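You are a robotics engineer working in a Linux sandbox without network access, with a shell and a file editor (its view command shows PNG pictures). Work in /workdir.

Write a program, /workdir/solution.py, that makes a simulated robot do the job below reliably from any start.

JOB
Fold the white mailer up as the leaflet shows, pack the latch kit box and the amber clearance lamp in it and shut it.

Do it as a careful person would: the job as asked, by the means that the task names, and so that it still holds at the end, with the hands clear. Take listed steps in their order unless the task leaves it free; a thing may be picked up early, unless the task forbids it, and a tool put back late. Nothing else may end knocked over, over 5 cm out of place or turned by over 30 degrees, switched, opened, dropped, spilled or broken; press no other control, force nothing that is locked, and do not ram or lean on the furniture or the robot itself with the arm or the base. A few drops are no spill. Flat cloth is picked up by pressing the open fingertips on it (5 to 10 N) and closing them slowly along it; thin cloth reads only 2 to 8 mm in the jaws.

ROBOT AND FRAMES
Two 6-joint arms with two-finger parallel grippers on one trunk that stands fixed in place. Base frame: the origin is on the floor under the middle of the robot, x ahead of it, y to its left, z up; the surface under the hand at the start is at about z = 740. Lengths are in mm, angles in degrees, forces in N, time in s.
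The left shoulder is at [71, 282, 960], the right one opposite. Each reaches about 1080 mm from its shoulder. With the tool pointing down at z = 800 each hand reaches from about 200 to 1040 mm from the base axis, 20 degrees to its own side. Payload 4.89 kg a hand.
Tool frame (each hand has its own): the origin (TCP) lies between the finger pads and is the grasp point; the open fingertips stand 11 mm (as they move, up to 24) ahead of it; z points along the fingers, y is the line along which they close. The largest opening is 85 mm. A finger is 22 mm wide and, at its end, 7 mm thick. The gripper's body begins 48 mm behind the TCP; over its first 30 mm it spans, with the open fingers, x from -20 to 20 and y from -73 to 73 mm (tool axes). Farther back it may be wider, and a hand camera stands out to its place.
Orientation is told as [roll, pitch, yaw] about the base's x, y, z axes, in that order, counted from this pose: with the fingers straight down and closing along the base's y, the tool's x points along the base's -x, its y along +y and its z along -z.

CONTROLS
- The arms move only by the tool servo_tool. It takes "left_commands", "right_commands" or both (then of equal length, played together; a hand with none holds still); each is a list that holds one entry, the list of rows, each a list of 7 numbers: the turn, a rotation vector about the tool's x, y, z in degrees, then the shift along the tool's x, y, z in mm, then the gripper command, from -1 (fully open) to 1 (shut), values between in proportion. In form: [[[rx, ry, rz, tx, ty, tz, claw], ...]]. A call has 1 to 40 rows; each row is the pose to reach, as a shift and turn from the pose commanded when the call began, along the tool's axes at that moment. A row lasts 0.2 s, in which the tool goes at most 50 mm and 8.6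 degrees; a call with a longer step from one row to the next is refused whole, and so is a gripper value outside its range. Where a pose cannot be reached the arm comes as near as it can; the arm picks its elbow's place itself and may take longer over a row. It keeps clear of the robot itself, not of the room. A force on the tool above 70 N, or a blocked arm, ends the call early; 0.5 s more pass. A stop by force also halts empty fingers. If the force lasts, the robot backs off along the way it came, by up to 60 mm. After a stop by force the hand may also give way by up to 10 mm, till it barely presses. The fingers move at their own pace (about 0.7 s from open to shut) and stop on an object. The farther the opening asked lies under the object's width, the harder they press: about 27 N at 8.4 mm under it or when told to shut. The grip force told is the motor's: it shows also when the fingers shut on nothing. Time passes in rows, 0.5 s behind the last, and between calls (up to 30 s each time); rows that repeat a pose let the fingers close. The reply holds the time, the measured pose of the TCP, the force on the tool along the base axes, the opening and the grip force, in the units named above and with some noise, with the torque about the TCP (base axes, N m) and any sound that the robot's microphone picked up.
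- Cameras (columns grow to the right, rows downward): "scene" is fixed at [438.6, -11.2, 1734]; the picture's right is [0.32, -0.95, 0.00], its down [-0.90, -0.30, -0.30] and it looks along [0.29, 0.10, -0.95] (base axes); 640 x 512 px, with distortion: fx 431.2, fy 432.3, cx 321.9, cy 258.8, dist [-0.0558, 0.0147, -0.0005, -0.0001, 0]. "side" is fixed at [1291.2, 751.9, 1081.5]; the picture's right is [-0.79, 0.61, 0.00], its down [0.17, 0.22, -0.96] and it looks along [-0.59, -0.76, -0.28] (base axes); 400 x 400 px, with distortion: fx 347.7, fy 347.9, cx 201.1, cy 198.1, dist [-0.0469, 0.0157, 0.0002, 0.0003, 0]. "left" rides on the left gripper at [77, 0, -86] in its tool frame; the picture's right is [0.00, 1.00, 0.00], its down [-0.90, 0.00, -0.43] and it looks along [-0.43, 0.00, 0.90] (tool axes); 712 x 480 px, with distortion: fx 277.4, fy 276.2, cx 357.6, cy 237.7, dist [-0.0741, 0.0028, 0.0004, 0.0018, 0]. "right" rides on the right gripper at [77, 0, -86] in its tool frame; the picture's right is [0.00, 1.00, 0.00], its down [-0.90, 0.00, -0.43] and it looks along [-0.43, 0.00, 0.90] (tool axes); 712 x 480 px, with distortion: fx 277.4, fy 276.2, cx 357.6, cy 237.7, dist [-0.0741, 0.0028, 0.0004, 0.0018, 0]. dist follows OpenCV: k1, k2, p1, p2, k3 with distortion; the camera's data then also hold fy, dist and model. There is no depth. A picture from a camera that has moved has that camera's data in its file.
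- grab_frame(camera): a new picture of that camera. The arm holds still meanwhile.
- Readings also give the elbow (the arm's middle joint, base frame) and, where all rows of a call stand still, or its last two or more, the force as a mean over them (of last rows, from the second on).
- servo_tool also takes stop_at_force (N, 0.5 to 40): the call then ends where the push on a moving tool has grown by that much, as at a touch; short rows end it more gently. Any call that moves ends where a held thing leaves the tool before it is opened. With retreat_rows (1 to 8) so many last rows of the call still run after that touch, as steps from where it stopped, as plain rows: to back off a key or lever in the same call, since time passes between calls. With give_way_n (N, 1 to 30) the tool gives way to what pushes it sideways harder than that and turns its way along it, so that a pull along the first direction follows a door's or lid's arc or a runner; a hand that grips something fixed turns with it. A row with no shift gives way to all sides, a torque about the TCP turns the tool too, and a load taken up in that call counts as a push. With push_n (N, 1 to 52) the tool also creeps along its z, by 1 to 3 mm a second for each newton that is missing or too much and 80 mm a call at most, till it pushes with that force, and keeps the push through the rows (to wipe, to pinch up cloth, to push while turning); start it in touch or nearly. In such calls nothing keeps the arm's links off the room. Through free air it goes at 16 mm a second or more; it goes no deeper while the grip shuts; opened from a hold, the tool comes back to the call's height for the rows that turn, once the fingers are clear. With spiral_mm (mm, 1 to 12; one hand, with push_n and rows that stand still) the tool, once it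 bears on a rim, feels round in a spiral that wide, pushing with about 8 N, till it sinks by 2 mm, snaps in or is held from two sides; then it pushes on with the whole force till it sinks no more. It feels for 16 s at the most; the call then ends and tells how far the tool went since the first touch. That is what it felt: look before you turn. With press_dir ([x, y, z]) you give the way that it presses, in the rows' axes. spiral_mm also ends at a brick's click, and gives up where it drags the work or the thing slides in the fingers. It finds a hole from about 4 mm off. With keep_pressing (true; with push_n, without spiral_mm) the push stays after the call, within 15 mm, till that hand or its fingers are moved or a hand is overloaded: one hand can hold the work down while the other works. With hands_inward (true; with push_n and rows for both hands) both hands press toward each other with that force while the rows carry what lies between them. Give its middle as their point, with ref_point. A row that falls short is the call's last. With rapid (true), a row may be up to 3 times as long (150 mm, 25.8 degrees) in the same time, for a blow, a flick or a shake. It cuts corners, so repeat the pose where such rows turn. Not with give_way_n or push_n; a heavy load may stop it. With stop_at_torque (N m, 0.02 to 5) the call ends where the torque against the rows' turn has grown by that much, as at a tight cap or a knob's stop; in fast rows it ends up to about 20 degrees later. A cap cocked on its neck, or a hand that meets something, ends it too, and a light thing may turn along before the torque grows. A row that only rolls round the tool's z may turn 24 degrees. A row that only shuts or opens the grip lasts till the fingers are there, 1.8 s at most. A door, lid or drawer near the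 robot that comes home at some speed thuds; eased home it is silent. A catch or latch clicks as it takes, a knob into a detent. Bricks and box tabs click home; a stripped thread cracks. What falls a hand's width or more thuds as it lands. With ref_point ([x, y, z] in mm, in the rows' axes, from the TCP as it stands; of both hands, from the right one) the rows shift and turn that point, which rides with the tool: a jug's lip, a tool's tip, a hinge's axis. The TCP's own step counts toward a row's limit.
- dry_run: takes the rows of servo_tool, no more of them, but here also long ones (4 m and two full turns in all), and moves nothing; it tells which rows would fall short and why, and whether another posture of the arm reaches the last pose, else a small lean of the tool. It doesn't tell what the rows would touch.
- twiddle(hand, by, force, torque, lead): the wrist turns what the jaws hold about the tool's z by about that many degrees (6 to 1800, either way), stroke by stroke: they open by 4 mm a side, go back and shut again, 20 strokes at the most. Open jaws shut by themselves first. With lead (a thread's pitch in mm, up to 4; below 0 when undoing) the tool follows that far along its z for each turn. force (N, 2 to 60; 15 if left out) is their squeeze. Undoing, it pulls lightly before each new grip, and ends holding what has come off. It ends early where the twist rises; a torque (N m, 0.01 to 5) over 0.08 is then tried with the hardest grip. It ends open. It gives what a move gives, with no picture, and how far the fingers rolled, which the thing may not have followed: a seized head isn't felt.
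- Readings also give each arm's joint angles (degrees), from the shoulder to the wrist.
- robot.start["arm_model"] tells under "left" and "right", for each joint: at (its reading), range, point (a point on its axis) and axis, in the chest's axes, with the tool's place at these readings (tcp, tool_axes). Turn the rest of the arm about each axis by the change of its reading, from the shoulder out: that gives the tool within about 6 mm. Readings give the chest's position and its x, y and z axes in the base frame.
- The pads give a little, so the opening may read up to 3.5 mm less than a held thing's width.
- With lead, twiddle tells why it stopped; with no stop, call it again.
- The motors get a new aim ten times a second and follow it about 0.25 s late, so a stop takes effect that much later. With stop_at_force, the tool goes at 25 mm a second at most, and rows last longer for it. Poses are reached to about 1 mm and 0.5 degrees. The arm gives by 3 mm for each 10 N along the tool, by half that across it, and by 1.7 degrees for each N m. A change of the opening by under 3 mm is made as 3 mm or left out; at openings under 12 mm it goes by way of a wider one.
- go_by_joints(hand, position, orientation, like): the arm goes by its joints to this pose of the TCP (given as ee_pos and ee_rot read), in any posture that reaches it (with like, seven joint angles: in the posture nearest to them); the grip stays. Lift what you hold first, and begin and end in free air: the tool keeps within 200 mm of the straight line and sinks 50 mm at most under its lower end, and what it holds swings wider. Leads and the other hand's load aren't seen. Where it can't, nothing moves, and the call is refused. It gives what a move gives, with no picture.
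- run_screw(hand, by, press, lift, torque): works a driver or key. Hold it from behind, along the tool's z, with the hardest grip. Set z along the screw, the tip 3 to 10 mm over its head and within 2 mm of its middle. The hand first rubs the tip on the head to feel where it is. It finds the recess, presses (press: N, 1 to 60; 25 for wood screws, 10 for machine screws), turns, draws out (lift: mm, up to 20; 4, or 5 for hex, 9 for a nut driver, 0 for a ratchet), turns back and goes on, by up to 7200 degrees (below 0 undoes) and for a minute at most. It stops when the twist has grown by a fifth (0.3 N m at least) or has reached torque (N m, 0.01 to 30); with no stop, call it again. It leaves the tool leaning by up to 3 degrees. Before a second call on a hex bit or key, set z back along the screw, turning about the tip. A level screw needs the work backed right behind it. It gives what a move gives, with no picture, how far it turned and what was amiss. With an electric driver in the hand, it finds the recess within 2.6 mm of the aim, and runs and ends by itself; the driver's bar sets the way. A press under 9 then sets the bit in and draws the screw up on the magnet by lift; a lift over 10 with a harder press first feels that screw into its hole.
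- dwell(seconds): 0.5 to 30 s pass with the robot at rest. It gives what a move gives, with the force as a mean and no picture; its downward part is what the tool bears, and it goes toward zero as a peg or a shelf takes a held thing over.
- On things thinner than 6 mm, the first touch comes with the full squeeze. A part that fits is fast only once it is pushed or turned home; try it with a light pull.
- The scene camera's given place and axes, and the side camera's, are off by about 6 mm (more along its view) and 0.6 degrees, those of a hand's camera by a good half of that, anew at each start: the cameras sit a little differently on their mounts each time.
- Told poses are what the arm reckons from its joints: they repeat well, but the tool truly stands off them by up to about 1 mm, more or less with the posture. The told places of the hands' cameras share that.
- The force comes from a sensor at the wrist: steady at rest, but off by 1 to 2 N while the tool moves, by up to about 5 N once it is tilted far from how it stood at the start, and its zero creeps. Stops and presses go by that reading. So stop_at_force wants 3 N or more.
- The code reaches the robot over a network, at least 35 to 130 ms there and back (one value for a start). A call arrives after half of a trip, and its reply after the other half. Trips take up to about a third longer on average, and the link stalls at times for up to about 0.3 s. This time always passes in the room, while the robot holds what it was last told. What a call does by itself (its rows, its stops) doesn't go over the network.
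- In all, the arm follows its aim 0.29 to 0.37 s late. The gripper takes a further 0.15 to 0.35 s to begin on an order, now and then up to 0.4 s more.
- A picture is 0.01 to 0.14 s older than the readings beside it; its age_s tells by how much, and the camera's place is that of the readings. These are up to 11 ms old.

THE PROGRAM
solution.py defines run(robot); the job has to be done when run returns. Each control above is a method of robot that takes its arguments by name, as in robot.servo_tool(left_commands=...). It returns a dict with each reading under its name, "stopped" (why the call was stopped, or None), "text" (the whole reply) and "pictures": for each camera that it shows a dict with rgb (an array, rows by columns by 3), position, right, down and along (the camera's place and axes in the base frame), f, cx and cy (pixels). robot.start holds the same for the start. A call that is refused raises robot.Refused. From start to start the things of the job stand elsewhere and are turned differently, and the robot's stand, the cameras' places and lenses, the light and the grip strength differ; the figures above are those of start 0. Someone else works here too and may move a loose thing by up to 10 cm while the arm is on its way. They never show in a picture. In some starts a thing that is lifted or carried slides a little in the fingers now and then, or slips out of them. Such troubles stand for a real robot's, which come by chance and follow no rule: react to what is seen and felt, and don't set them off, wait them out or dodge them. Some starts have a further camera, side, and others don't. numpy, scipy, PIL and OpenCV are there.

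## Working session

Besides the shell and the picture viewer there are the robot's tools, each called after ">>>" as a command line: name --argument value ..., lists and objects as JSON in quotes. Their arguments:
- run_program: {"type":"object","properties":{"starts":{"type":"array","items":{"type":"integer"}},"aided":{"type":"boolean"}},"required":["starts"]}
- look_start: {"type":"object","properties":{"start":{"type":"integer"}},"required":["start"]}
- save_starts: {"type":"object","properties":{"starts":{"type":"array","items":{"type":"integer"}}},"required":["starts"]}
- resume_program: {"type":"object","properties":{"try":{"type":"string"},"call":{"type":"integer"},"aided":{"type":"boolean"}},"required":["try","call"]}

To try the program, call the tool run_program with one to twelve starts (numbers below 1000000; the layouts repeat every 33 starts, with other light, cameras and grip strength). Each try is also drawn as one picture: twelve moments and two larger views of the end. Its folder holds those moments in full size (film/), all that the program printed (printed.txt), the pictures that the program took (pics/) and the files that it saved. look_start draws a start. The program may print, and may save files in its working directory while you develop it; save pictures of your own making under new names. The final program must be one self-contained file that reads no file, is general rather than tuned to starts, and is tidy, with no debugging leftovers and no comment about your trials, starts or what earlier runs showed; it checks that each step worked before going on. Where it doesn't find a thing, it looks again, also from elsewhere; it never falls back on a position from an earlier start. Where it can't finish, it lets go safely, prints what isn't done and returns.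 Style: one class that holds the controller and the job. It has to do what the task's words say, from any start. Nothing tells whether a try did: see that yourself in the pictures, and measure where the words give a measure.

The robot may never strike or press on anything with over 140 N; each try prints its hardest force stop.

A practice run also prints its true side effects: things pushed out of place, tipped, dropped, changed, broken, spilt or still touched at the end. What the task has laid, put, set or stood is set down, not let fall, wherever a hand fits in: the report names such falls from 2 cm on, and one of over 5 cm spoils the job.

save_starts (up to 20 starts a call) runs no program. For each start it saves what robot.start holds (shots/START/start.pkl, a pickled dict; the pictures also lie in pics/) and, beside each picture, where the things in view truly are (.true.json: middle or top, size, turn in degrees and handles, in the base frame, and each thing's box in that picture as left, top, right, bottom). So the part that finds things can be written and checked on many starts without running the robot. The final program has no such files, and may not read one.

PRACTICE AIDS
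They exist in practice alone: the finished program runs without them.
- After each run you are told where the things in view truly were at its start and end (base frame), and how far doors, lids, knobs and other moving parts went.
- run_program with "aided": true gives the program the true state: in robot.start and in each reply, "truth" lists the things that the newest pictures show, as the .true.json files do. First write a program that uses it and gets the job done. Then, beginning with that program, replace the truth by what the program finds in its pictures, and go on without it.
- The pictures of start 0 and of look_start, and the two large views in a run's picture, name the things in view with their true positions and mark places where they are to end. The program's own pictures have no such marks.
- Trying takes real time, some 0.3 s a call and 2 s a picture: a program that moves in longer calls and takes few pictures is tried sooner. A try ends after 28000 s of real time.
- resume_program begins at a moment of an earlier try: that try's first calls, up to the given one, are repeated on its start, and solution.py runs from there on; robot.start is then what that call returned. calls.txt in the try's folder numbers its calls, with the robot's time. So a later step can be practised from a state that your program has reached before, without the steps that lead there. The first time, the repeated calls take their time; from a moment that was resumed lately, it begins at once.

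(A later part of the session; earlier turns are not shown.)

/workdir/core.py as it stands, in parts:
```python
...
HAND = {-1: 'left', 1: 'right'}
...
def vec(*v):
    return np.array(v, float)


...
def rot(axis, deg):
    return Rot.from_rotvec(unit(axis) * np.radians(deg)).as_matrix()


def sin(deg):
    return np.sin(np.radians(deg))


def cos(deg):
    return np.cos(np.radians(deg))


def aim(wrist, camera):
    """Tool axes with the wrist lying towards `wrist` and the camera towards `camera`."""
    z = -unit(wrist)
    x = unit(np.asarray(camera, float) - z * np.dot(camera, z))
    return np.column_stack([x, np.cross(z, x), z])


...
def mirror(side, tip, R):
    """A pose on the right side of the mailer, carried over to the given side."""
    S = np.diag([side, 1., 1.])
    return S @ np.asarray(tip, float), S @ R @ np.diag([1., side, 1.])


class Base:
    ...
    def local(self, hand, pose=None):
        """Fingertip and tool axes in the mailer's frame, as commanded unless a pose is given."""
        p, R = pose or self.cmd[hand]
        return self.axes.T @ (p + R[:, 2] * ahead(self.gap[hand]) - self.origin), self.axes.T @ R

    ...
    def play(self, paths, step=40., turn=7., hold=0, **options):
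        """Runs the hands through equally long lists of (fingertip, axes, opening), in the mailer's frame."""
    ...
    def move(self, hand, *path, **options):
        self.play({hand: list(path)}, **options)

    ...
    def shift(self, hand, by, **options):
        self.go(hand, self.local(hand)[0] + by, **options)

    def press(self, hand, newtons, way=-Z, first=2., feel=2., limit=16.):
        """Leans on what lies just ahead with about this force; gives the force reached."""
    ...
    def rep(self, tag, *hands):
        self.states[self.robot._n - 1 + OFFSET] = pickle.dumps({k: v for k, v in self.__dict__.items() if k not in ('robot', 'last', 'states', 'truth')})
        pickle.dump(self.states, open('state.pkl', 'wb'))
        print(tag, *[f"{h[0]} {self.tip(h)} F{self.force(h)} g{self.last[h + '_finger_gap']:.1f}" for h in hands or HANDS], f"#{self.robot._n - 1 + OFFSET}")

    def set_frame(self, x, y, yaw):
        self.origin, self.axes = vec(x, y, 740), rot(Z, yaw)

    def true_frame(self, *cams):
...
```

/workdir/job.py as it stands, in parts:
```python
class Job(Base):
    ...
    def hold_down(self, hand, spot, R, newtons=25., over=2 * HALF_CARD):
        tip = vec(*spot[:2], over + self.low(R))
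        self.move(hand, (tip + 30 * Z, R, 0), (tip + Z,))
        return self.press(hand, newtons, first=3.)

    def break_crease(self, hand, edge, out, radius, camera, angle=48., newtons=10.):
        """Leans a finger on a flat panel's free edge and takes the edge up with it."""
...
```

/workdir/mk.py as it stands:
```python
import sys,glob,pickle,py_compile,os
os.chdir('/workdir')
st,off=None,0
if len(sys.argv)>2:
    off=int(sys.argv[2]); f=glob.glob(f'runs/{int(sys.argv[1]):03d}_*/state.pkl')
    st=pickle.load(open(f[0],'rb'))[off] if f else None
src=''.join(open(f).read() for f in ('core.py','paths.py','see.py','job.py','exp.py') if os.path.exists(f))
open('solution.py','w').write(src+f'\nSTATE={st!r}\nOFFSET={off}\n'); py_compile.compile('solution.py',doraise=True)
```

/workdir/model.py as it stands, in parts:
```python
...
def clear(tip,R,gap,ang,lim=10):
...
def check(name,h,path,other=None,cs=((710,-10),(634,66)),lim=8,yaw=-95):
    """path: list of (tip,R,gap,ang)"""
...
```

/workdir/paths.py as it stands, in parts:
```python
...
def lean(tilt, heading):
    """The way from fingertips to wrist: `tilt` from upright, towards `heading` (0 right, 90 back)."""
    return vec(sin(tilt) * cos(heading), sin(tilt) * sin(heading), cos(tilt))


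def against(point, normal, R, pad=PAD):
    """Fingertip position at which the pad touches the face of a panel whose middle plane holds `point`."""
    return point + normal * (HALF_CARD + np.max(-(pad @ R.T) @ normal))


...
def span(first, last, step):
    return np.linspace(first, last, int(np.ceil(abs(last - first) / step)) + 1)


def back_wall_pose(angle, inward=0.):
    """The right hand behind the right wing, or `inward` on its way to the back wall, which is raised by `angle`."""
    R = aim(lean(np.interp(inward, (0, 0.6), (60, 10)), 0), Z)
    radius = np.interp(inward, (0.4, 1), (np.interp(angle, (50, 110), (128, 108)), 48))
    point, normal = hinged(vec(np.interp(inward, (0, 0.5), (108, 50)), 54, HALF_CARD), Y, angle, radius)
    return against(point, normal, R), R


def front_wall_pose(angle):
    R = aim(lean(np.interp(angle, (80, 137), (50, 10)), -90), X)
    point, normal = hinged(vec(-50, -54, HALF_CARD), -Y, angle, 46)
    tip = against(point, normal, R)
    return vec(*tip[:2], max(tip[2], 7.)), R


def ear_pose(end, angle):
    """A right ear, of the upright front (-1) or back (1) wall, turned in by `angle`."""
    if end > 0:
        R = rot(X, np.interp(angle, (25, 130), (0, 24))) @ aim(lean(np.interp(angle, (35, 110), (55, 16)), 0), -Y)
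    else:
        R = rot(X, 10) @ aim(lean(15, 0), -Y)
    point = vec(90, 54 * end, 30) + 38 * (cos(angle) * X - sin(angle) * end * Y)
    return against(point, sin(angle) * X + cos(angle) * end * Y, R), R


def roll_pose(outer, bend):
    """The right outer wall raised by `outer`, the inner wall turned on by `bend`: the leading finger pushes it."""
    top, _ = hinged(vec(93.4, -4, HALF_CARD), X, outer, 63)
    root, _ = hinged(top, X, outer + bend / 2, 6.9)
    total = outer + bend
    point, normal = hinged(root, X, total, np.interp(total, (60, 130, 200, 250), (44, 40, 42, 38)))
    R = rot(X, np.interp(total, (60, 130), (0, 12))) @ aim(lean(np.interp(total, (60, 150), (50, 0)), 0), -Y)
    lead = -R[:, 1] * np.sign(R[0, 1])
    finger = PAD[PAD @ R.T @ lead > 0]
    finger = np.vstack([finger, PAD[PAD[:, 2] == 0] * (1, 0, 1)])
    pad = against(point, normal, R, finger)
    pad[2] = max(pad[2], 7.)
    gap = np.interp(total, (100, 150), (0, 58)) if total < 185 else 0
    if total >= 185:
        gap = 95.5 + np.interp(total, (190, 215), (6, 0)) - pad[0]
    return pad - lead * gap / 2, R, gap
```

```bash
cd /workdir && cat chk.py mont.py geo.py kin.py; for r in 016 019 020 021 022; do echo "=== $r"; cut -c1-220 runs/${r}_start0/printed.txt | tail -40; done
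```

```text
from model import *
exec(open('paths.py').read())
def ears(a): return -np.interp(a,(135,143,161),(0,18,78))
B={'back':90,'lid':-5,'rbe':-28,'lbe':-28}
C=((680,20),)
HB=(vec(0,-45,7),aim(lean(48,-90),-X),0)
check('back','right',[(*back_wall_pose(a,1),0,{'back':a,'lid':-20*(a>140),'rbe':ears(a)}) for a in span(138,160,5)],HB,cs=C)
H3=(vec(-45,-12,10),aim(lean(45,180),Z),0)
check('H3','left',[(*H3,{**B,'front':a}) for a in span(0,62,10)],cs=C,lim=15)
check('break','right',[(vec(-23,-60.5-63*cos(a),63*sin(a)),aim(Z,X),0,{**B,'front':a}) for a in span(0,58,10)],H3,cs=C)
H4=(vec(-185,0,6),aim(lean(25,180),-Y),0)
check('H4','left',[(*H4,{**B,'front':a,'lfe':ears(a)}) for a in span(0,160,5)],cs=C,lim=15)
check('front','right',[(*front_wall_pose(a),0,{**B,'front':a,'lfe':ears(a)}) for a in span(20,158,10)],H4,cs=C,lim=12)
B.update(front=90,rfe=-25,lfe=-25)
check('fear','right',[(*ear_pose(-1,a),0,{**B,'rfe':max(a,-25)}) for a in span(-45,150,10)],H4,lim=12,cs=C)
B.update(rfe=88)
check('bear','right',[(*ear_pose(1,a),0,{**B,'rbe':max(a,-28)}) for a in span(-50,150,10)],H4,lim=12,cs=C)
B.update(rbe=88)
PF=(vec(30,-54,38),aim(lean(38,0),X),3)
check('PF','right',[(*PF[:2],g,B) for g in (3,25)],lim=15,cs=C)
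m=lambda p:(*mirror(-1,*p[:2]),*p[2:])
check('lfear','left',[(*m(ear_pose(-1,a)),0,{**B,'lfe':max(a,-25)}) for a in span(-45,150,10)],PF,lim=12)
check('lbear','left',[(*m(ear_pose(1,a)),0,{**B,'lfe':88,'lbe':max(a,-28)}) for a in span(-50,150,10)],PF,lim=12)
B.update(lfe=90,lbe=90)
st=[(o,35) for o in span(0,90,10)]+[(90,b) for b in span(45,180,10)]
check('lroll','left',[(*m(roll_pose(o,b)),{**B,'lout':o,'ltop':b/2,'lin':b/2}) for o,b in st],PF)
import sys,cv2,numpy as np,glob
# mont.py run out cols scale pattern-or-names
run=glob.glob(f'/workdir/runs/{int(sys.argv[1]):03d}_*')[0]; cols=int(sys.argv[2]); sc=float(sys.argv[3])
fs=sorted(glob.glob(run+'/pics/*.png')); fs=[f for f in fs if '/000_' not in f]
sel=sys.argv[4] if len(sys.argv)>4 else ':'
if sel=='film': fs=sorted(glob.glob(run+'/film/*.png'))
elif ':' in sel: fs=eval(f'fs[{sel}]')
else: fs=[fs[int(k)] for k in sel.split(',')]
ims=[]
for f in fs:
    im=cv2.imread(f)
    if 'side' in f: im=cv2.resize(im[110:330,40:366],(712,480),interpolation=cv2.INTER_CUBIC)
    if 'scene' in f and len(sys.argv)>5:
        x,y=map(int,sys.argv[5].split(',')); im=cv2.resize(im[y-100:y+100,x-148:x+148],(712,480),interpolation=cv2.INTER_CUBIC)
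    c=np.zeros((480,712,3),'u1'); im=im[:480,:712]; c[:im.shape[0],:im.shape[1]]=im
    c=cv2.resize(c,None,fx=sc,fy=sc,interpolation=cv2.INTER_AREA); cv2.putText(c,f.split('/')[-1][:-4],(5,18),0,.6,(0,0,255),2); ims.append(c)
while len(ims)%cols: ims.append(ims[0]*0)
cv2.imwrite('/workdir/v/a.png',np.vstack([np.hstack(ims[i:i+cols]) for i in range(0,len(ims),cols)]))
import numpy as np, cv2, pickle, json, glob
def cam_of(p):
    K=np.array([[p['f'],0,p['cx']],[0,p.get('fy',p['f']),p['cy']],[0,0,1.]])
    R=np.array([p['right'],p['down'],p['along']],float)
    return K,np.array(p.get('dist',[0]*5),float),R,np.array(p['position'],float)
def back(p,uv,z):
    K,d,R,c=cam_of(p)
    n=cv2.undistortPoints(np.array(uv,float).reshape(-1,1,2),K,d).reshape(-1,2)
    r=np.c_[n,np.ones(len(n))]@R
    return c+r*((z-c[2])/r[:,2])[:,None]
def proj(p,P):
    K,d,R,c=cam_of(p)
    q=(np.array(P,float).reshape(-1,3)-c)@R.T
    return cv2.projectPoints(q,np.zeros(3),np.zeros(3),K,d)[0].reshape(-1,2)
def start(i): return pickle.load(open(f'/workdir/shots/{i}/start.pkl','rb'))
def truth(i):
    T={}
    for f in glob.glob(f'/workdir/shots/{i}/pics/*.true.json'):
        for t in json.load(open(f))['things']: T[t['name']]=t
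    return T
def load(path):
    p=json.load(open(path[:-4]+'.json')); p['rgb']=cv2.imread(path)[:,:,::-1]; return p
def ortho(p,c,yaw,z,box,s=3):
    x=np.arange(box[0],box[1],1/s); y=np.arange(box[3],box[2],-1/s)
    X,Y=np.meshgrid(x,y); a=np.radians(yaw)
    P=np.stack([c[0]+X*np.cos(a)-Y*np.sin(a),c[1]+X*np.sin(a)+Y*np.cos(a),X*0+z],-1)
    K,d,R,cc=cam_of(p); q=(P-cc)@R.T; n=q[...,:2]/q[...,2:]
    r2=(n**2).sum(-1); f=1+d[0]*r2+d[1]*r2**2
    u=n[...,0]*f+2*d[2]*n[...,0]*n[...,1]+d[3]*(r2+2*n[...,0]**2); v=n[...,1]*f+d[2]*(r2+2*n[...,1]**2)+2*d[3]*n[...,0]*n[...,1]
    return cv2.remap(np.ascontiguousarray(p['rgb'][:,:,::-1]),(u*K[0,0]+K[0,2]).astype('f4'),(v*K[1,1]+K[1,2]).astype('f4'),cv2.INTER_CUBIC)
import numpy as np, pickle
from scipy.spatial.transform import Rotation as Rot
from base import rot, unit, frame, R0
S=pickle.load(open('/workdir/shots/0/start.pkl','rb'))
def rod(a,t):
    K=np.array([[0,-a[2],a[1]],[a[2],0,-a[0]],[-a[1],a[0],0]]); return np.eye(3)+np.sin(t)*K+(1-np.cos(t))*K@K
class Arm:
    def __init__(s,h):
        m=S['arm_model'][h]; k=[0,1,3,4,5,6]; c=np.array(S['chest position'])
        s.q0=np.array(m['at'])[k]; s.rng=np.array(m['range'])[k]; s.pt=np.array(m['point'])[k]+c; s.ax=np.array([unit(m['axis'][i]) for i in k])
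        s.tcp=np.array(m['tcp'])+c; s.R=np.array(m['tool_axes']).T
    def fk(s,q):
        R=np.eye(3); t=np.zeros(3); P=[];A=[]
        for i in range(6):
            P.append(R@s.pt[i]+t); A.append(R@s.ax[i])
            Ri=rod(s.ax[i],np.radians(q[i]-s.q0[i])); t=R@(s.pt[i]-Ri@s.pt[i])+t; R=R@Ri
        return R@s.tcp+t,R@s.R,np.array(P),np.array(A)
    def ik(s,p,R,q=None):
        q=s.q0.copy() if q is None else np.array(q,float)
        for it in range(60):
            p1,R1,P,A=s.fk(q)
            e=np.r_[(p-p1)/200,Rot.from_matrix(R@R1.T).as_rotvec()]
            if np.linalg.norm(e)<1e-3: break
            J=np.vstack([np.cross(A,p1-P).T/200,A.T])
            d=J.T@np.linalg.solve(J@J.T+1e-3*np.eye(6),e); d*=min(1,0.3/np.abs(d).max())
            q=np.clip(q+np.degrees(d),s.rng[:,0],s.rng[:,1])
        return q,np.linalg.norm(e)*200
ARM={h:Arm(h) for h in ('left','right')}
if __name__=='__main__':
    np.set_printoptions(precision=1,suppress=True)
    print(ARM['left'].fk([17.7,81.5,1.2,62.3,91.7,-2.3])[0], ARM['right'].fk([17.7, 65.4, 14.2, 89.6, 112.4, 64.9])[0])
    for h in ARM:
      for tilt in (-30,0,20,40):
        out=[]
        for y in (-200,-100,0,100,200,300):
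            best=0
            for x in range(500,1150,10):
                d=unit([x-60,y-(420 if h=='left' else -420),0]); z=d*np.sin(np.radians(tilt))+[0,0,-np.cos(np.radians(tilt))]
                R=frame(z,np.cross([0,0,1],d)); q,e=ARM[h].ik(np.array([x,y,742])-z*24,R)
                if e<1 and q[2]>12: best=x
            out.append(best)
        print(h,tilt,out)
=== 016
22.8
held l [   0.9 -129.7   80.6] F[-0.3 -0.2 -0.2] g0.0 r [39.4 87.8  8.4] F[ 2.3 -6.4 25.1] g0.0 #28
   edge left 8.7 -3.6 0.1
arc l [-35.8 -39.5 143. ] F[-3.7 -6.4  6.9] g0.0 r [39.8 90.8  8.4] F[ 1.   1.7 22.7] g0.0 #42
   free Bwall=20 LOwall=1 ROwall=1 (array([ 0.7,  5.6, 21. ]), -98.0, 20)
22.8
   frame [707.9  60.6] -98.1 10
held l [ -0.9 -44.7   6.6] F[-3.1 -3.2 19.7] g0.0 r [99.4 85.8 56.4] F[-0.1 -0.2  1.5] g0.0 #57
under l [ -0.9 -44.6   6.6] F[-3.  -2.5 19.5] g0.0 r [108.3 179.9  14.3] F[ 3.  -0.8  2.3] g0.0 #58
130 l [ -0.9 -44.4   6.7] F[-3.2 -2.4 19.7] g0.0 r [108.3  -4.4  94.5] F[0.4 0.8 2.8] g0.0 #59
    Bwall=120 Fwall=7 LOwall=1 lid=5 RLwing=10 ROwall=1 (array([-0.4,  0.1,  8. ]), -98.0, 7)
138 l [ -0.8 -44.4   6.6] F[-3.  -2.1 19.5] g0.0 r [49.5 22.7 40.2] F[-0.1  1.1  3.4] g0.0 #62
    Bwall=135 lid=2 RBear=-1 RLwing=2 (array([-0.4,  0.1,  1. ]), -98.0, 0)
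    Bwall=135 lid=2 RBear=-1 RLwing=2 (array([-0.4,  0.1,  1. ]), -98.0, 0)
    Bwall=78 LBear=-1 lid=1 RBear=-1 RLwing=2 (array([-0.4,  0.1,  2. ]), -98.0, 0)
free l [ -0.7 -44.3   6.6] F[-2.7 -2.2 19.6] g0.0 r [167.4 112.2 109.7] F[-0.8 -0.5  2.3] g0.0 #71
23.5
   frame [707.6  60.6] -98.2 7
held l [-25.2  25.1   4.8] F[ 2.  -5.4 20.3] g0.0 r [167.2 112.8 109.7] F[-0.4 -1.   2.9] g0.0 #82
   edge right 9.1 -3.1 -0.5
arc l [-25.8  27.1   4.9] F[ 1.1  0.7 18.5] g0.0 r [ 40.5 -91.2  47.9] F[-0.   0.2 -0.2] g0.0 #96
    Bwall=77 LBear=-1 lid=1 RBear=-1 (array([-0.9,  3.3,  1. ]), -97.0, 0)
    Bwall=77 LBear=-1 lid=1 RBear=-1 (array([-0.9,  3.3,  1. ]), -97.0, 0)
scoop l [-25.9  27.1   4.9] F[ 1.3  0.9 18.6] g0.0 r [  40.4 -140.5    6.6] F[-0.5 -0.2  0. ] g0.0 #100
138 l [-25.9  27.1   4.9] F[ 1.1  0.7 18.4] g0.0 r [ 40.  -23.4  35.7] F[-0.4  0.5 -0.1] g0.0 #101
    Bwall=77 LBear=-1 lid=1 RBear=-1 (array([-0.9,  3.3,  1. ]), -97.0, 0)
    Bwall=77 LBear=-1 lid=1 RBear=-1 (array([-0.9,  3.3,  1. ]), -97.0, 0)
    Bwall=77 LBear=-1 lid=1 RBear=-1 (array([-0.9,  3.3,  1. ]), -97.0, 0)
free l [-25.9  27.    4.9] F[ 1.3  0.5 18.5] g0.0 r [ 40.1 -83.   38.1] F[-0.4 -0.1  0.8] g0.0 #109
=== 019
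14.8
held l [-25.2  25.2   4.9] F[ 1.7 -7.1 35. ] g0.0 r [167.2 112.4 109.8] F[-0.6 -1.1  2.4] g0.0 #85
   edge right 11.7 -3.4 -0.3
arc l [-25.8  27.3   4.9] F[ 1.3 -0.7 32.9] g0.0 r [-22.6 -88.2  54. ] F[ 1.8 -7.7  6.3] g0.0 #100
    Bwall=78 Fwall=60 LBear=-1 lid=1 RBear=-1 (array([-0.7,  2.3,  1. ]), -98.0, 0)
    Bwall=78 Fwall=28 LBear=-1 lid=1 RBear=-1 (array([-0.7,  2.3,  1. ]), -98.0, 0)
   frame [710.2  60.7] -98.0 7
scoop l [-25.3  24.9   4.9] F[ 1.6 -0.9 33.4] g0.0 r [  40.8 -140.6    5.9] F[-0.5 -0.3 -0.2] g0.0 #106
138 l [-25.3  25.    4.9] F[ 1.3 -0.7 33.2] g0.0 r [ 39.6 -23.   36.6] F[-0.7 -4.6  2.6] g0.0 #107
    Bwall=78 Fwall=136 LBear=-1 LFear=-3 lid=1 RBear=-1 RFear=-3 RLwing=1 (array([-0.3, -0.3,  1. ]), -98.0, 0)
    Bwall=78 Fwall=81 LBear=-1 LFear=-1 lid=1 RBear=-1 RFear=-1 (array([-0.3, -0.3,  1. ]), -98.0, 0)
   frame [710.2  60.7] -98.0 7
free l [-25.4  25.2   4.9] F[ 1.2 -0.8 33.6] g0.0 r [ 40.4 -82.7  38.5] F[0.2 0.5 0.3] g0.0 #115
at ear l [-25.4  25.2   4.9] F[ 1.5 -0.2 32.7] g0.0 r [121.7 -83.8  25.9] F[-0.3 -0.3  1.1] g0.0 #116
ear l [-25.4  25.2   4.9] F[ 1.2 -0.6 33.3] g0.0 r [ 63.  -31.5  35.8] F[0.  0.4 1.7] g0.0 #117
    Bwall=78 Fwall=74 LBear=-1 LFear=-1 lid=1 RBear=-1 RFear=148 (array([-0.3, -0.3,  1. ]), -98.0, 0)
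    Bwall=78 Fwall=74 LBear=-1 LFear=-1 lid=1 RBear=-1 RFear=88 RLwing=1 (array([-0.3, -0.3,  1. ]), -98.0, 0)
free l [-25.5  25.2   4.9] F[ 1.  -0.4 33.1] g0.0 r [117.4 -31.1 105.3] F[-0.5 -0.3  0.8] g0.0 #125
at ear l [-25.5  25.2   4.9] F[ 1.8 -0.1 33.4] g0.0 r [121.7  82.6  26.1] F[-0.7 -0.9  3. ] g0.0 #126
ear l [-25.5  25.2   4.9] F[ 0.8 -0.5 33.1] g0.0 r [62.6 33.2 36.8] F[ 0.8 -0.8  1.3] g0.0 #127
    Bwall=70 Fwall=74 LBear=-1 LFear=-1 RBear=146 RFear=88 RLwing=1 (array([-0.3, -0.3,  1. ]), -98.0, 0)
    Bwall=69 Fwall=74 LBear=-1 LFear=-1 RBear=87 RFear=88 RLwing=1 (array([-0.3, -0.3,  1. ]), -98.0, 0)
   frame [710.5  60.9] -98.1 7
free l [-25.3  24.9   4.9] F[ 0.7 -0.5 33.7] g0.0 r [154.9  29.7  66.5] F[-0.5 -0.7  1.3] g0.0 #138
=== 020
back r [108.3  49.8 113.3] F[0.  1.9 2.9] g0.0 #140
    Bwall=82 Fwall=74 LBear=-1 LFear=-1 LLwing=-4 lid=4 RBear=87 RFear=88 RLwing=47 (array([-0. , -0.6,  1. ]), -98.0, 0)
    Bwall=78 Fwall=74 LBear=-1 LFear=-1 LLwing=-1 lid=1 RBear=87 RFear=88 RLwing=24 (array([-0. , -0.6,  1. ]), -98.0, 0)
front r [ 40.5 -57.   46.5] F[-1.3 -8.  -0.1] g0.0 #146
    Bwall=78 Fwall=93 LBear=-1 LFear=-1 LLwing=-1 lid=1 RBear=87 RFear=88 (array([-0.2,  0.4,  1. ]), -98.0, 0)
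    Bwall=78 Fwall=81 LBear=-1 LFear=-1 LLwing=-1 lid=1 RBear=87 RFear=88 (array([-0.2,  0.4,  1. ]), -98.0, 0)
nudged l [-25.3  25.4   4.9] F[-0.3 -0.8 33.4] g0.0 r [240.1 -40.1  89.5] F[-0.3 -0.1  0.4] g0.0 #150
   edge right 10.4 -2.8 -0.3
arc l [-25.5  25.5   4.9] F[-0.5 -0.2 32.3] g0.0 r [201.6   0.4  50.9] F[6.7 0.2 7.9] g0.0 #163
    Bwall=78 Fwall=81 LBear=-1 LFear=-1 lid=1 RBear=87 RFear=88 RIwall=47 RWtop=9 (array([-0.2,  0.4,  1. ]), -98.0, 0)
    Bwall=78 Fwall=81 LBear=-1 LFear=-1 LLwing=-1 lid=1 RBear=87 RIwall=20 (array([-0.2,  0.4,  1. ]), -98.0, 0)
   frame [711.1  61.3] -97.8 8
broken l [-24.9  25.    4.9] F[ 0.9  2.1 32.4] g0.0 r [240.3  -1.2  48.1] F[-0.5  0.5  0. ] g0.0 #168
=== 021
22.9
   frame [708.6  60.8] -97.6 8
scoop l [-25.6   5.    6. ] F[-0.  -4.5 20. ] g0.0 r [245.3  -3.    6.5] F[-1.  -0.8  3.2] g0.0 #180
(0, np.float64(40.0)) r [205.3  -3.5  21.1] F[-0.1 -1.3  2. ] g0.0 #181
    Bwall=77 Fwall=81 LBear=-1 LFear=-1 LLwing=-1 RFear=88 RIwall=26 ROwall=6 RWtop=3 (array([-0.2,  0.4,  1. ]), -98.0, 0)
(np.float64(50.0), 40) r [144.6  -4.   98.6] F[ 1.6 -1.3  2.6] g0.0 #185
    Bwall=77 Fwall=81 LBear=-1 LFear=-1 RBear=87 RFear=88 RIwall=39 RLwing=24 ROwall=45 RWtop=10 (array([-0.2,  0.4,  1. ]), -98.0, 0)
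(np.float64(90.0), 40) r [ 87.5  -3.4 102.6] F[ 0.6 -0.   1.5] g34.7 #189
    Bwall=77 Fwall=81 LBear=-1 LFear=-1 RBear=89 RFear=89 RIwall=36 RLwing=24 ROwall=88 RWtop=8 (array([-0.2,  0.4,  1. ]), -98.0, 0)
(90, np.float64(90.0)) r [76.3 -4.  72.7] F[-0.4  0.8  3. ] g58.5 #193
    Bwall=77 Fwall=81 LBear=-1 LFear=-1 RBear=93 RFear=94 RIwall=77 RLwing=24 ROwall=91 RWtop=14 (array([-0.2,  0.4,  1. ]), -98.0, 0)
(90, np.float64(130.0)) r [74.8 -3.9 43.5] F[-0.5 -0.5  2.4] g41.5 #197
    Bwall=77 Fwall=81 LBear=-1 LFear=-1 RBear=89 RFear=89 RIwall=118 RLwing=24 ROwall=89 RWtop=11 (array([-0.2,  0.4,  1. ]), -98.0, 0)
!! stopped in row 7 (right hand): the held thing left the tool; the commanded pose is now the measured one []
Traceback (most recent call last):
  File "solution.py", line 291, in run
    s.move(h, *[roll_pose(*k) for k in part], hold=2); s.rep(part[-1], h); s.ang('scene', 'side', 'left')
    ~~~~~~^^^^^^^^^^^^^^^^^^^^^^^^^^^^^^^^^^^^^^^^^^^
  File "solution.py", line 119, in move
    self.play({hand: list(path)}, **options)
    ~~~~~~~~~^^^^^^^^^^^^^^^^^^^^^^^^^^^^^^^
  File "solution.py", line 110, in play
    if not options: raise SystemError('stopped')
                    ^^^^^^^^^^^^^^^^^^^^^^^^^^^^
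SystemError: stopped
=== 022
!! stopped in row 6 (right hand): the held thing left the tool; the commanded pose is now the measured one []
150.0 r [79.  -4.1 35. ] F[-2.   1.2  2. ] g30.9 #198
0.9 30.367636199648558
    Bwall=77 Fwall=80 LBear=-1 LFear=-1 RBear=90 RFear=90 RIwall=129 RLwing=24 ROwall=90 RWtop=15 (array([-0.2,  0.4,  1. ]), -98.0, 0)
160.0 r [82.3 -3.8 31.3] F[-3.6  0.4  2.6] g25.8 #201
4.5 23.9425454344764
    Bwall=77 Fwall=80 LBear=-1 LFear=-1 RBear=90 RFear=90 RIwall=126 RLwing=24 ROwall=90 RWtop=27 (array([0.8, 0.5, 1. ]), -98.0, 0)
170.0 r [85.7 -3.7 29.3] F[-4.2  0.5  4.4] g20.4 #204
7.6 17.34220994700263
    Bwall=77 Fwall=80 LBear=-1 RBear=90 RFear=90 RIwall=124 RLwing=24 ROwall=90 RWtop=39 (array([0.8, 0.5, 1. ]), -97.0, 0)
180.0 r [89.5 -3.6 27. ] F[-3.9 -0.1  2.9] g15.0 #207
12.3 10.400000000000006
    Bwall=78 Fwall=80 LBear=-1 RBear=90 RFear=90 RIwall=123 RLwing=24 ROwall=90 RWtop=48 (array([ 1.9, -0.3,  1. ]), -97.0, 0)
shut r [91.6 -3.8 27. ] F[ 2.1 -0.   3.1] g9.5 #210
    Bwall=79 Fwall=81 LBear=-1 RBear=90 RFear=90 RIwall=122 RLwing=24 ROwall=90 RWtop=56 (array([ 1.9, -0.3,  1. ]), -97.0, 0)
    Bwall=78 Fwall=81 LBear=-1 RBear=87 RFear=88 RIwall=73 RLwing=24 ROwall=52 RWtop=28 (array([ 2.9, -0.2,  1. ]), -97.0, 0)
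free r [90.8 -4.  96. ] F[ 0.  -0.2  0.8] g25.5 #218
```

```bash
cd /workdir && ls runs/022_start0 runs/022_start0/pics | head -60; python3 mont.py 22 2 0.9 '8:13' 330,290; cat runs/022_start0/pics/*side.true.json | head -c 2500
```

```text
runs/022_start0:
calls.txt
film
film.png
pics
printed.txt
solution.py
state.pkl

runs/022_start0/pics:
241_scene.json
241_scene.png
242_side.json
242_side.png
244_scene.json
244_scene.png
245_side.json
245_side.png
247_scene.json
247_scene.png
248_side.json
248_side.png
250_scene.json
250_scene.png
251_side.json
251_side.png
253_scene.json
253_scene.png
254_side.json
254_side.png
255_right.json
255_right.png
258_scene.json
258_scene.png
259_side.json
259_side.png
260_right.json
260_right.pngcat: 'runs/022_start0/pics/*side.true.json': No such file or directory
```

View /workdir/v/a.png

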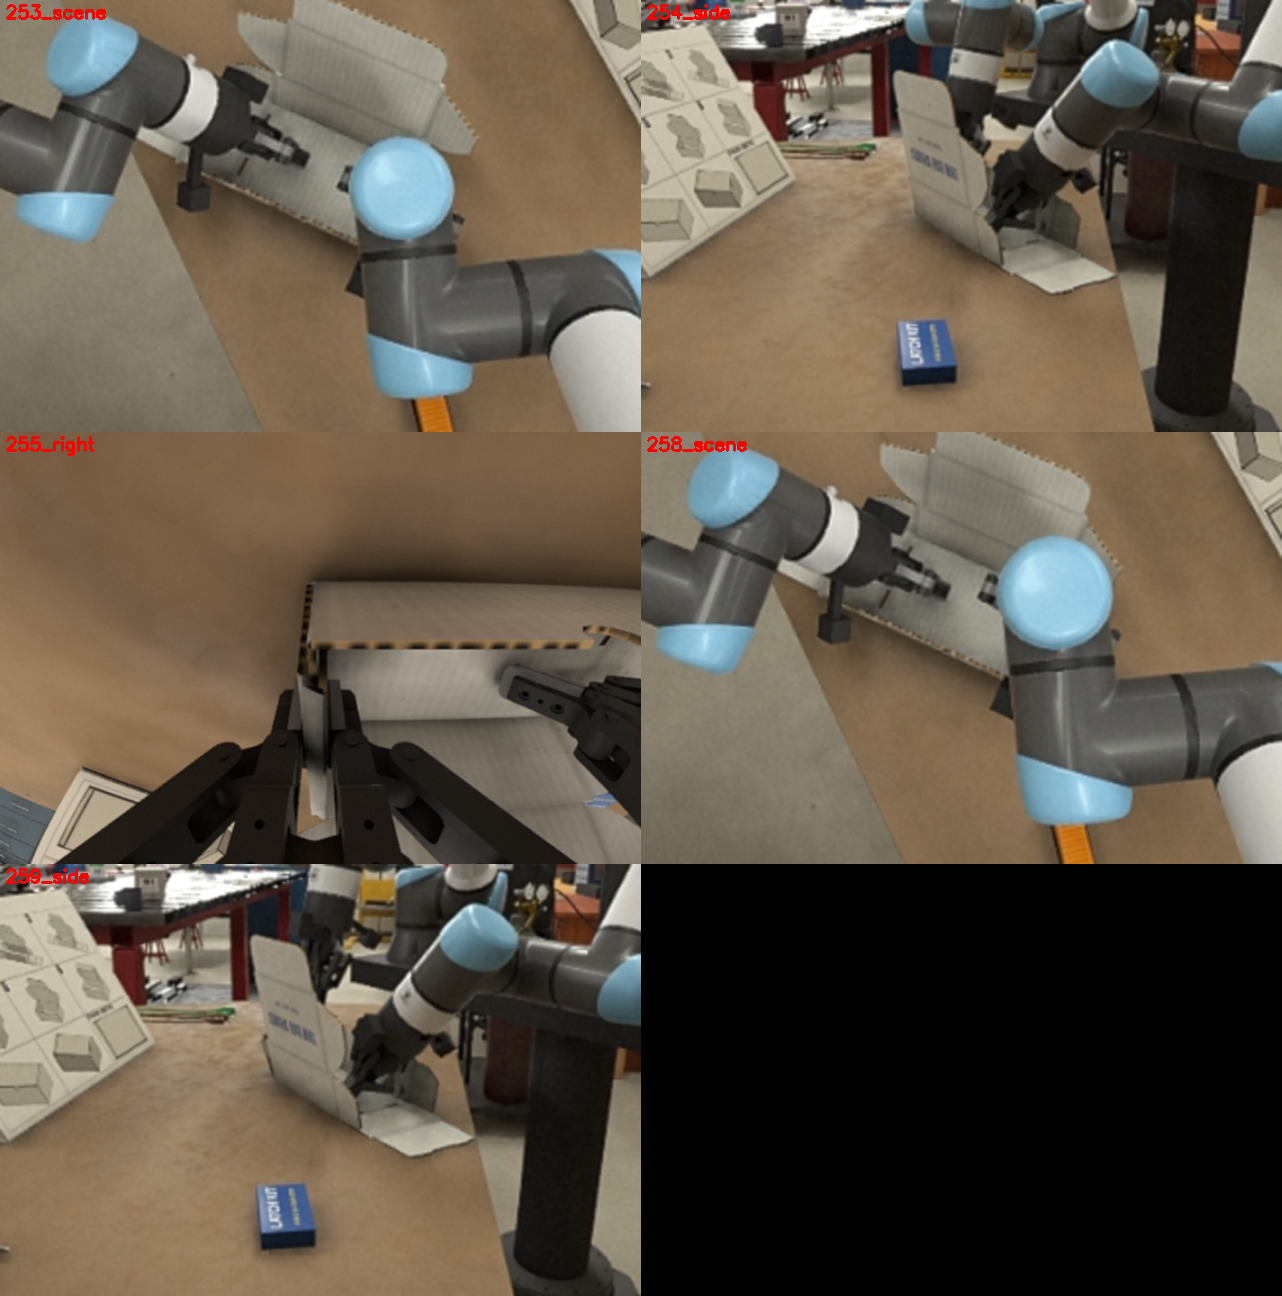

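```bash
cd /workdir && cat > chk.py <<'EOF'
from model import *
exec(open('paths.py').read())
import itertools
B={'back':90,'lid':-5,'front':90,'rfe':88,'lfe':-25,'lbe':-25}
def score(path,lim=12):
    worst={}
    for i,(tip,R,gap,ang) in enumerate(path):
        for k,d in clear(np.array(tip,float),R,gap,ang,lim).items():
            if d<worst.get(k,(99,))[0]: worst[k]=(d,i)
    return worst
def ear(angle,z,r,f0,f1,t1,a1,spin):
    R = rot(X, np.interp(angle, (40, 130), (f0, f1))) @ aim(lean(np.interp(angle, (35, a1), (55, t1)), 0), rot(Z,spin)@-Y)
    point = vec(90, 54, z) + r * (cos(angle) * X - sin(angle) * Y)
    return against(point, sin(angle) * X + cos(angle) * Y, R), R
res=[]
for z,r,f1,t1,a1,spin in itertools.product((30,38),(30,36),(15,25,35),(5,20),(100,130),(0,25,-25)):
    w=score([(*ear(a,z,r,0,f1,t1,a1,spin),0,{**B,'rbe':max(a,-25)}) for a in (-45,-25,0,25,45,60,75,90,105,120,135,150)])
    w.pop(('pad','rbe'),None)
    res.append((min([d for d,i in w.values()]+[12]),(z,r,f1,t1,a1,spin),' '.join(f'{a}-{b}:{d:.0f}@{i}' for (a,b),(d,i) in w.items())))
for r in sorted(res,reverse=True)[:8]: print(r)
EOF
time python3 chk.py
```

```text
(np.float64(4.302555289519539), (38, 36, 25, 20, 130, 0), 'link-rbe:7@0 link-rwing:10@4 pad-rfe:4@9 block-rwing:5@7 link-rfe:7@10')
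(np.float64(3.916844156141862), (38, 36, 25, 20, 100, 0), 'link-rbe:7@0 link-rwing:9@4 block-rwing:4@7 pad-rfe:4@9 link-rfe:7@10')
(np.float64(3.2983105859077346), (38, 36, 25, 5, 130, 0), 'link-rbe:7@0 link-rwing:9@4 block-rwing:4@7 pad-rfe:3@9 link-rfe:8@10')
(np.float64(3.0984463212592868), (38, 30, 35, 20, 130, 0), 'link-rbe:3@0 link-rwing:5@4 block-rwing:9@7 pad-rfe:7@9 link-rfe:4@10')
(np.float64(3.0984463212592868), (38, 30, 35, 20, 100, 0), 'link-rbe:3@0 link-rwing:4@4 block-rwing:8@7 pad-rfe:6@9 link-rfe:4@10')
(np.float64(3.0984463212592868), (38, 30, 35, 5, 130, 0), 'link-rbe:3@0 link-rwing:4@4 block-rwing:8@7 pad-rfe:5@9 link-rfe:3@10')
(np.float64(3.0984463212592868), (38, 30, 25, 20, 130, 0), 'link-rbe:3@0 link-rwing:4@4 block-rwing:4@8 pad-rfe:9@9 link-rfe:10@10')
(np.float64(3.0272756344526583), (38, 30, 35, 5, 100, 0), 'link-rbe:3@0 link-rwing:3@4 block-rwing:5@6 pad-rfe:5@9 link-rfe:3@10')
real	0m11.562s
user	0m10.843s
sys	0m0.347s
```

```bash
cd /workdir && python3 - <<'EOF'
s=open('paths.py').read()
a=s.index('def ear_pose'); b=s.index('def roll_pose')
s=s[:a]+'''def ear_pose(end, angle):
    """A right ear, of the upright front (-1) or back (1) wall, turned in by `angle`."""
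    if end > 0:
        R = rot(X, np.interp(angle, (35, 115), (0, 30))) @ aim(lean(np.interp(angle, (35, 120), (55, 20)), 0), -Y)
    else:
        R = rot(X, 12) @ aim(lean(15, 0), -Y)
    point = vec(90, 54 * end, 34) + 36 * (cos(angle) * X - sin(angle) * end * Y)
    return against(point, sin(angle) * X + cos(angle) * end * Y, R), R


'''+s[b:]
open('paths.py','w').write(s)
EOF
cat > chk.py <<'EOF'
from model import *
exec(open('paths.py').read())
C=((680,20),)
H4=(vec(-185,0,6),aim(lean(25,180),-Y),0)
B={'back':90,'lid':-5,'front':90,'rfe':-25,'lfe':-25,'lbe':-25}
check('bear','right',[(*ear_pose(1,a),0,{**B,'rbe':max(a,-28)}) for a in span(-50,150,10)],H4,lim=12,cs=C)
B.update(rbe=88)
check('fear','right',[(*ear_pose(-1,a),0,{**B,'rfe':max(a,-25)}) for a in span(-45,150,10)],H4,lim=12,cs=C)
EOF
python3 chk.py
cat >> job.py <<'EOF'

    def raise_back_wall(self):
        HR = aim(lean(35, 0), Z)
        self.play({'right': [(vec(40, 88, 80), HR, 0)], 'left': [(vec(0, -130, 80), aim(Z, -X), 0)]})
        self.hold_down('right', (40, 88), HR)
        self.break_crease('left', (-35, -117.5), -Y, 171, -X, 56)
        self.shift('left', Z * 0, hold=10)
        HB = aim(lean(48, -90), -X)
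        self.move('left', (self.local('left')[0] - Y * 25 - Z * 8,), (vec(-35, -105, 100),), (vec(-35, -135, 70),),
                  (vec(0, -130, 130),), (vec(0, -38, 75), HB))
        self.move('right', (self.local('right')[0] + Z * 20,), (vec(100, 88, 68),))
        self.move('left', *[(vec(0, 57 - 101 * cos(a), 7.7 + 101 * sin(a)),) for a in span(30, 1, 5)])
        self.press('left', 25, first=3)
        self.true_frame('scene', 'side')
        tip, R = back_wall_pose(20)
        self.move('right', (vec(175, 100, 100), R), (vec(175, tip[1], 60),), (vec(175, tip[1], 14),), (vec(*tip[:2], 14),))
        path = [back_wall_pose(a) for a in span(20, 130, 6)] + [back_wall_pose(130 + 8 * k, k) for k in span(0.1, 1, 0.1)]
        self.move('right', *path); self.rep('138')
        more = [back_wall_pose(a, 1) for a in span(138, 163, 4)]
        self.move('right', *more, hold=2); self.rep('163'); self.ang('scene', 'side')
        self.robot.dwell(seconds=8)
        self.move('right', *more[::-1], *path[:8:-1]); self.shift('right', X * 60); self.ang('scene', 'side'); self.rep('free')

    def raise_front_wall(self):
        self.shift('left', Z * 20)
        H3 = aim(lean(45, 180), Z)
        self.move('left', (vec(-25, -40, 45), H3))
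        self.hold_down('left', (-45, -16), H3, 35); self.true_frame('scene', 'side'); self.rep('held')
        self.move('right', (vec(175, -130, 100), aim(Z, X)), (vec(-23, -130, 60),))
        self.break_crease('right', (-23, -117.5), -Y, 63, X, 56, 12); self.rep('arc')
        self.shift('right', -Y * 45); self.ang('scene')
        self.shift('left', Z * 25)
        H4 = aim(lean(25, 180), -Y)
        self.move('left', (vec(-120, -16, 50),), (vec(-185, 0, 40), H4))
        self.hold_down('left', (-185, 0), H4, 25); self.true_frame('scene', 'side'); self.rep('held')
        tip, R = front_wall_pose(20)
        self.move('right', (vec(-50, -145, 30), R), (vec(-50, -140, 7),))
        self.move('right', *[front_wall_pose(a) for a in span(15, 158, 8)], hold=2); self.rep('158'); self.ang('scene', 'side')
        self.robot.dwell(seconds=8)
        self.move('right', *[front_wall_pose(a) for a in span(158, 65, 10)]); self.ang('scene', 'side'); self.true_frame('scene', 'side'); self.rep('free')

    def fold_ears(self, side):
        hand = HAND[side]
        for end in (1, -1):
            path = [mirror(side, *ear_pose(end, a)) for a in span(-48, 155, 10)]
            tip, R = path[0]
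            if end > 0:
                self.move(hand, (vec(200 * side, 0, 120),), (vec(200 * side, tip[1] + 15, 100), R), (tip + vec(60 * side, 15, 10),), (tip + 15 * Y,))
            else:
                self.move(hand, (vec(170 * side, -40, 100), R), (tip + 70 * Z,))
            self.move(hand, *path, hold=2); self.rep('ear', hand); self.ang('scene', 'side')
            self.robot.dwell(seconds=8)
            self.move(hand, *path[:11:-1])
            self.shift(hand, vec(25 * side, 0, 10) if end > 0 else vec(10 * side, 0, 70)); self.ang('scene', 'side'); self.rep('free')
EOF
cat > exp.py <<'EOF'


def run(robot):
    s = Job(robot); s.set_frame(706.6, 61.5, -98.3)
    s.raise_back_wall()
    s.raise_front_wall()
    s.move('right', (vec(-50, -110, 100),), (vec(150, -110, 120), aim(Z, -Y)))
    s.fold_ears(1)
EOF
python3 mk.py 10 18
```

```text
bear pad-rbe:0@2 link-rbe:2@0 link-rwing:11@3 block-rwing:10@14
     (680, 20) err 0 q [ -4.  41.  89. 145.  35.   2.] [ 17.  52. 111. 186.  82.  19.] low 120 arms 275 grippers 200 othererr 0
fear pad-rfe:0@3 pad-rbe:7@17 link-rfe:4@20 link-front:5@20
     (680, 20) err 0 q [ 13.  30. 103. 157.  79.  18.] [ 18.  37. 117. 164.  81.  22.] low 195 arms 268 grippers 197 othererr 0
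```

>>> resume_program --try "010_start0" --call 18 --aided true

```text
start 0: the program crashed; ended at 131 s after 47 calls; force stops 0; side effects: none; picture: runs/026_start0/film.png
truly, at the start (base frame, mm): white mailer middle [728.0, 112.0, 741.0], turned -115.0 degrees; latch kit box middle [972.0, 298.0, 749.0], turned -121.0 degrees; white mailer inside top [732.0, 110.0, 743.0], turned -115.0 degrees; amber clearance lamp middle [506.0, -120.0, 749.0], turned -150.0 degrees; white mailer right inner wall middle [645.0, -63.0, 741.0], turned to 0.0 degrees (shut 90.0, open 0.0); white mailer left front ear middle [701.0, 251.0, 741.0], turned to -0.0 degrees (shut 90.0, open 0.0); white mailer right wall top middle [660.0, -32.0, 741.0], turned to 0.0 degrees (shut 90.0, open 0.0); white mailer right outer wall middle [675.0, -1.0, 741.0], turned to -0.0 degrees (shut 90.0, open 0.0); white mailer right front ear middle [604.0, 45.0, 741.0], turned to -0.0 degrees (shut 90.0, open 0.0); white mailer left wall top middle [797.0, 257.0, 741.0], turned to 0.0 degrees (shut 90.0, open 0.0); white mailer left inner wall middle [812.0, 287.0, 741.0], turned to 0.0 degrees (shut 90.0, open 0.0); white mailer left outer wall middle [782.0, 225.0, 741.0], turned to -0.0 degrees (shut 90.0, open 0.0); white mailer front wall middle [651.0, 149.0, 741.0], turned to 0.0 degrees (shut 90.0, open 0.0); white mailer right back ear middle [756.0, -27.0, 741.0], turned to 0.0 degrees (shut 90.0, open 0.0); brown bullet plug middle [656.0, -372.0, 746.0], turned 45.0 degrees; brown bullet plug middle [634.0, -395.0, 746.0], turned 45.0 degrees
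truly, at the end (base frame, mm): white mailer middle [707.0, 60.0, 741.0], turned -98.0 degrees; latch kit box middle [972.0, 298.0, 749.0], turned -121.0 degrees; white mailer inside top [711.0, 59.0, 743.0], turned -98.0 degrees; amber clearance lamp middle [506.0, -120.0, 749.0], turned -150.0 degrees; white mailer front wall middle [622.0, 71.0, 742.0], turned to 0.2 degrees (shut 90.0, open 0.0); white mailer right lid wing middle [753.0, -53.0, 857.0], turned to 1.5 degrees (shut 90.0, open 0.0); white mailer left front ear middle [639.0, 184.0, 742.0], turned to 0.1 degrees (shut 90.0, open 0.0); white mailer back wall middle [762.0, 52.0, 773.0], turned to 87.2 degrees (shut 90.0, open 0.0); white mailer left outer wall middle [724.0, 184.0, 742.0], turned to 0.4 degrees (shut 90.0, open 0.0); white mailer right back ear middle [752.0, -61.0, 771.0], turned to -13.5 degrees (shut 90.0, open 0.0); white mailer lid middle [768.0, 51.0, 857.0], turned to -2.7 degrees (shut 90.0, open 0.0); white mailer left back ear middle [782.0, 163.0, 771.0], turned to -13.5 degrees (shut 90.0, open 0.0); white mailer left wall top middle [728.0, 218.0, 742.0], turned to 0.5 degrees (shut 90.0, open 0.0); white mailer right front ear middle [608.0, -42.0, 742.0], turned to 0.1 degrees (shut 90.0, open 0.0); white mailer left lid wing middle [782.0, 155.0, 857.0], turned to 0.1 degrees (shut 90.0, open 0.0); white mailer right inner wall middle [680.0, -133.0, 742.0], turned to 0.2 degrees (shut 90.0, open 0.0)
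truly, parts that move: white mailer right inner wall turns from 90 (shut) to 0 (open) degrees: 0 at the start, 0 to 0.3 on the way, 0.2 at the end; white mailer left front ear turns from 90 (shut) to 0 (open) degrees: -0 at the start, -0 to 0.1 on the way, 0.1 at the end; white mailer right wall top turns from 90 (shut) to 0 (open) degrees: 0 at the start, -0.3 to 0.3 on the way, -0.3 at the end; white mailer right outer wall turns from 90 (shut) to 0 (open) degrees: -0 at the start, -0 to 2.6 on the way, 0.4 at the end; white mailer right front ear turns from 90 (shut) to 0 (open) degrees: -0 at the start, -0 to 0.1 on the way, 0.1 at the end; white mailer left wall top turns from 90 (shut) to 0 (open) degrees: 0 at the start, 0 to 0.5 on the way, 0.5 at the end; white mailer left inner wall turns from 90 (shut) to 0 (open) degrees: 0 at the start, 0 to 0 on the way, -0 at the end; white mailer left outer wall turns from 90 (shut) to 0 (open) degrees: -0 at the start, -0 to 1.9 on the way, 0.4 at the end
   edge left 8.7 -3.6 0.1
   frame [706.7  59.7] -97.8 10
138 l [ -2.3 -43.3   6.8] F[-3.5 -3.8 19.8] g0.0 r [50.4 22.5 40.5] F[0.1 0.5 4.6] g0.0 #55
163 l [ -2.2 -43.3   6.8] F[-3.6 -3.5 19.1] g0.0 r [50.3 15.8 32.1] F[ 1.3 12.6 21.2] g0.0 #56
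    Bwall=146 lid=-12 RBear=-19 RLwing=2 (array([-0.3,  0.3,  1. ]), -98.0, 0)
    Bwall=87 LBear=-14 lid=-3 RBear=-14 RLwing=2 (array([-0.3,  0.3,  2. ]), -98.0, 0)
free l [ -2.1 -43.3   6.7] F[-4.1 -4.7 19.9] g0.0 r [167.5 107.2 111.1] F[-0.7 -0.9  3.1] g0.0 #63
!! None ['left hand out of reach, approached as far as the arm can: row 14 (row 14: joint 6 at its end (1 is at the shoulder); short by 3.0 mm and 6.0 degrees)']
Traceback (most recent call last):
  File "solution.py", line 345, in run
    s.raise_front_wall()
    ~~~~~~~~~~~~~~~~~~^^
  File "solution.py", line 312, in raise_front_wall
    self.move('left', (vec(-25, -40, 45), H3))
    ~~~~~~~~~^^^^^^^^^^^^^^^^^^^^^^^^^^^^^^^^^
  File "solution.py", line 126, in move
    self.play({hand: list(path)}, **options)
    ~~~~~~~~~^^^^^^^^^^^^^^^^^^^^^^^^^^^^^^^
  File "solution.py", line 118, in play
    if not options: raise SystemError('stopped')
                    ^^^^^^^^^^^^^^^^^^^^^^^^^^^^
SystemError: stopped
```

```bash
cd /workdir && cat > chk.py <<'EOF'
from model import *
exec(open('paths.py').read())
C=((680,20),(710,-10),(634,66))
B={'back':90,'lid':-3,'lbe':-14,'rbe':-14}
for name,H3 in (('a',(vec(-45,-16,10),aim(lean(45,180),Z),0)),('b',(vec(-45,-10,10),aim(lean(45,180),Z-0.4*Y),0)),('c',(vec(-35,0,9),aim(lean(45,180),Z-0.7*Y),0)),('d',(vec(-25,5,9),rot(X,8)@aim(lean(48,180),Z-1.2*Y),0))):
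    check(name,'left',[(*H3,{**B,'front':a}) for a in span(0,62,10)],cs=C,lim=15)
    check('  break','right',[(vec(H3[0][0]+22,-60.5-63*cos(a),63*sin(a)),aim(Z,X),0,{**B,'front':a}) for a in span(0,58,10)],H3,cs=C[:1])
EOF
python3 chk.py
```

```text
a pad-table:2@0 pad-base:0@0 link-back:15@0 link-lid:14@0 link-lbe:11@0 link-lwing:5@0 link-lfe:6@7
     (680, 20) err 0 q [  3.  45.  99. 142.  45.  87.] [  3.  45.  99. 142.  45.  87.] low 150 
     (710, -10) err 0 q [  5.  49.  92. 141.  45.  91.] [  5.  49.  92. 141.  45.  91.] low 149 
     (634, 66) err 0 q [ -1.  40. 109. 143.  45.  81.] [ -1.  40. 109. 143.  45.  81.] low 150 
  break pad-table:0@0 pad-front:0@0
     (680, 20) err 0 q [ 31.  40.  85. 125.  90. -54.] [ 32.  43.  90. 133.  90. -53.] low 218 arms 79 grippers 21 othererr 0
b pad-table:1@0 pad-base:0@0 link-back:12@0 link-lid:8@0 link-lbe:14@0 link-lwing:1@0 link-lfe:9@7
     (680, 20) err 0 q [  3.  46.  98. 141.  45.  58.] [  3.  46.  98. 141.  45.  58.] low 150 
     (710, -10) err 0 q [  5.  49.  90. 140.  45.  61.] [  5.  49.  90. 140.  45.  61.] low 149 
     (634, 66) err 0 q [ -1.  41. 108. 142.  45.  52.] [ -1.  41. 108. 142.  45.  52.] low 150 
  break pad-table:0@0 pad-front:0@0
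     (680, 20) err 0 q [ 31.  40.  85. 125.  90. -54.] [ 32.  43.  90. 133.  90. -53.] low 218 arms 83 grippers 7 othererr 0
c pad-table:0@0 pad-base:0@0 link-base:14@0 link-back:12@0 link-lid:0@0 link-lout:15@0 link-lwing:4@0 body-lid:12@0 body-lwing:11@0 block-lbe:5@0 block-lwing:11@0
     (680, 20) err 0 q [  4.  47.  95. 141.  45.  44.] [  4.  47.  95. 141.  45.  44.] low 149 
     (710, -10) err 0 q [  6.  51.  88. 140.  45.  47.] [  6.  51.  88. 140.  45.  47.] low 146 
     (634, 66) err 0 q [ -0.  42. 106. 142.  45.  38.] [ -0.  42. 106. 142.  45.  38.] low 149 
  break pad-table:0@0 pad-front:0@0
     (680, 20) err 0 q [ 30.  39.  86. 126.  90. -55.] [ 32.  42.  92. 134.  90. -53.] low 218 arms 90 grippers 8 othererr 0
d pad-table:1@0 pad-base:0@0 link-table:12@0 link-base:9@0 link-lout:12@0 block-lbe:4@0 block-lwing:0@0
     (680, 20) err 0 q [  4.  48.  99. 154.  42.  30.] [  4.  48.  99. 154.  42.  30.] low 120 
     (710, -10) err 0 q [  6.  52.  91. 153.  42.  34.] [  6.  52.  91. 153.  42.  34.] low 114 
     (634, 66) err 0 q [ -0.  43. 109. 154.  42.  24.] [ -0.  43. 109. 154.  42.  24.] low 132 
  break pad-table:0@0 pad-front:0@0
     (680, 20) err 0 q [ 29.  38.  88. 126.  90. -56.] [ 31.  41.  93. 134.  90. -54.] low 218 arms 89 grippers 9 othererr 0
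```

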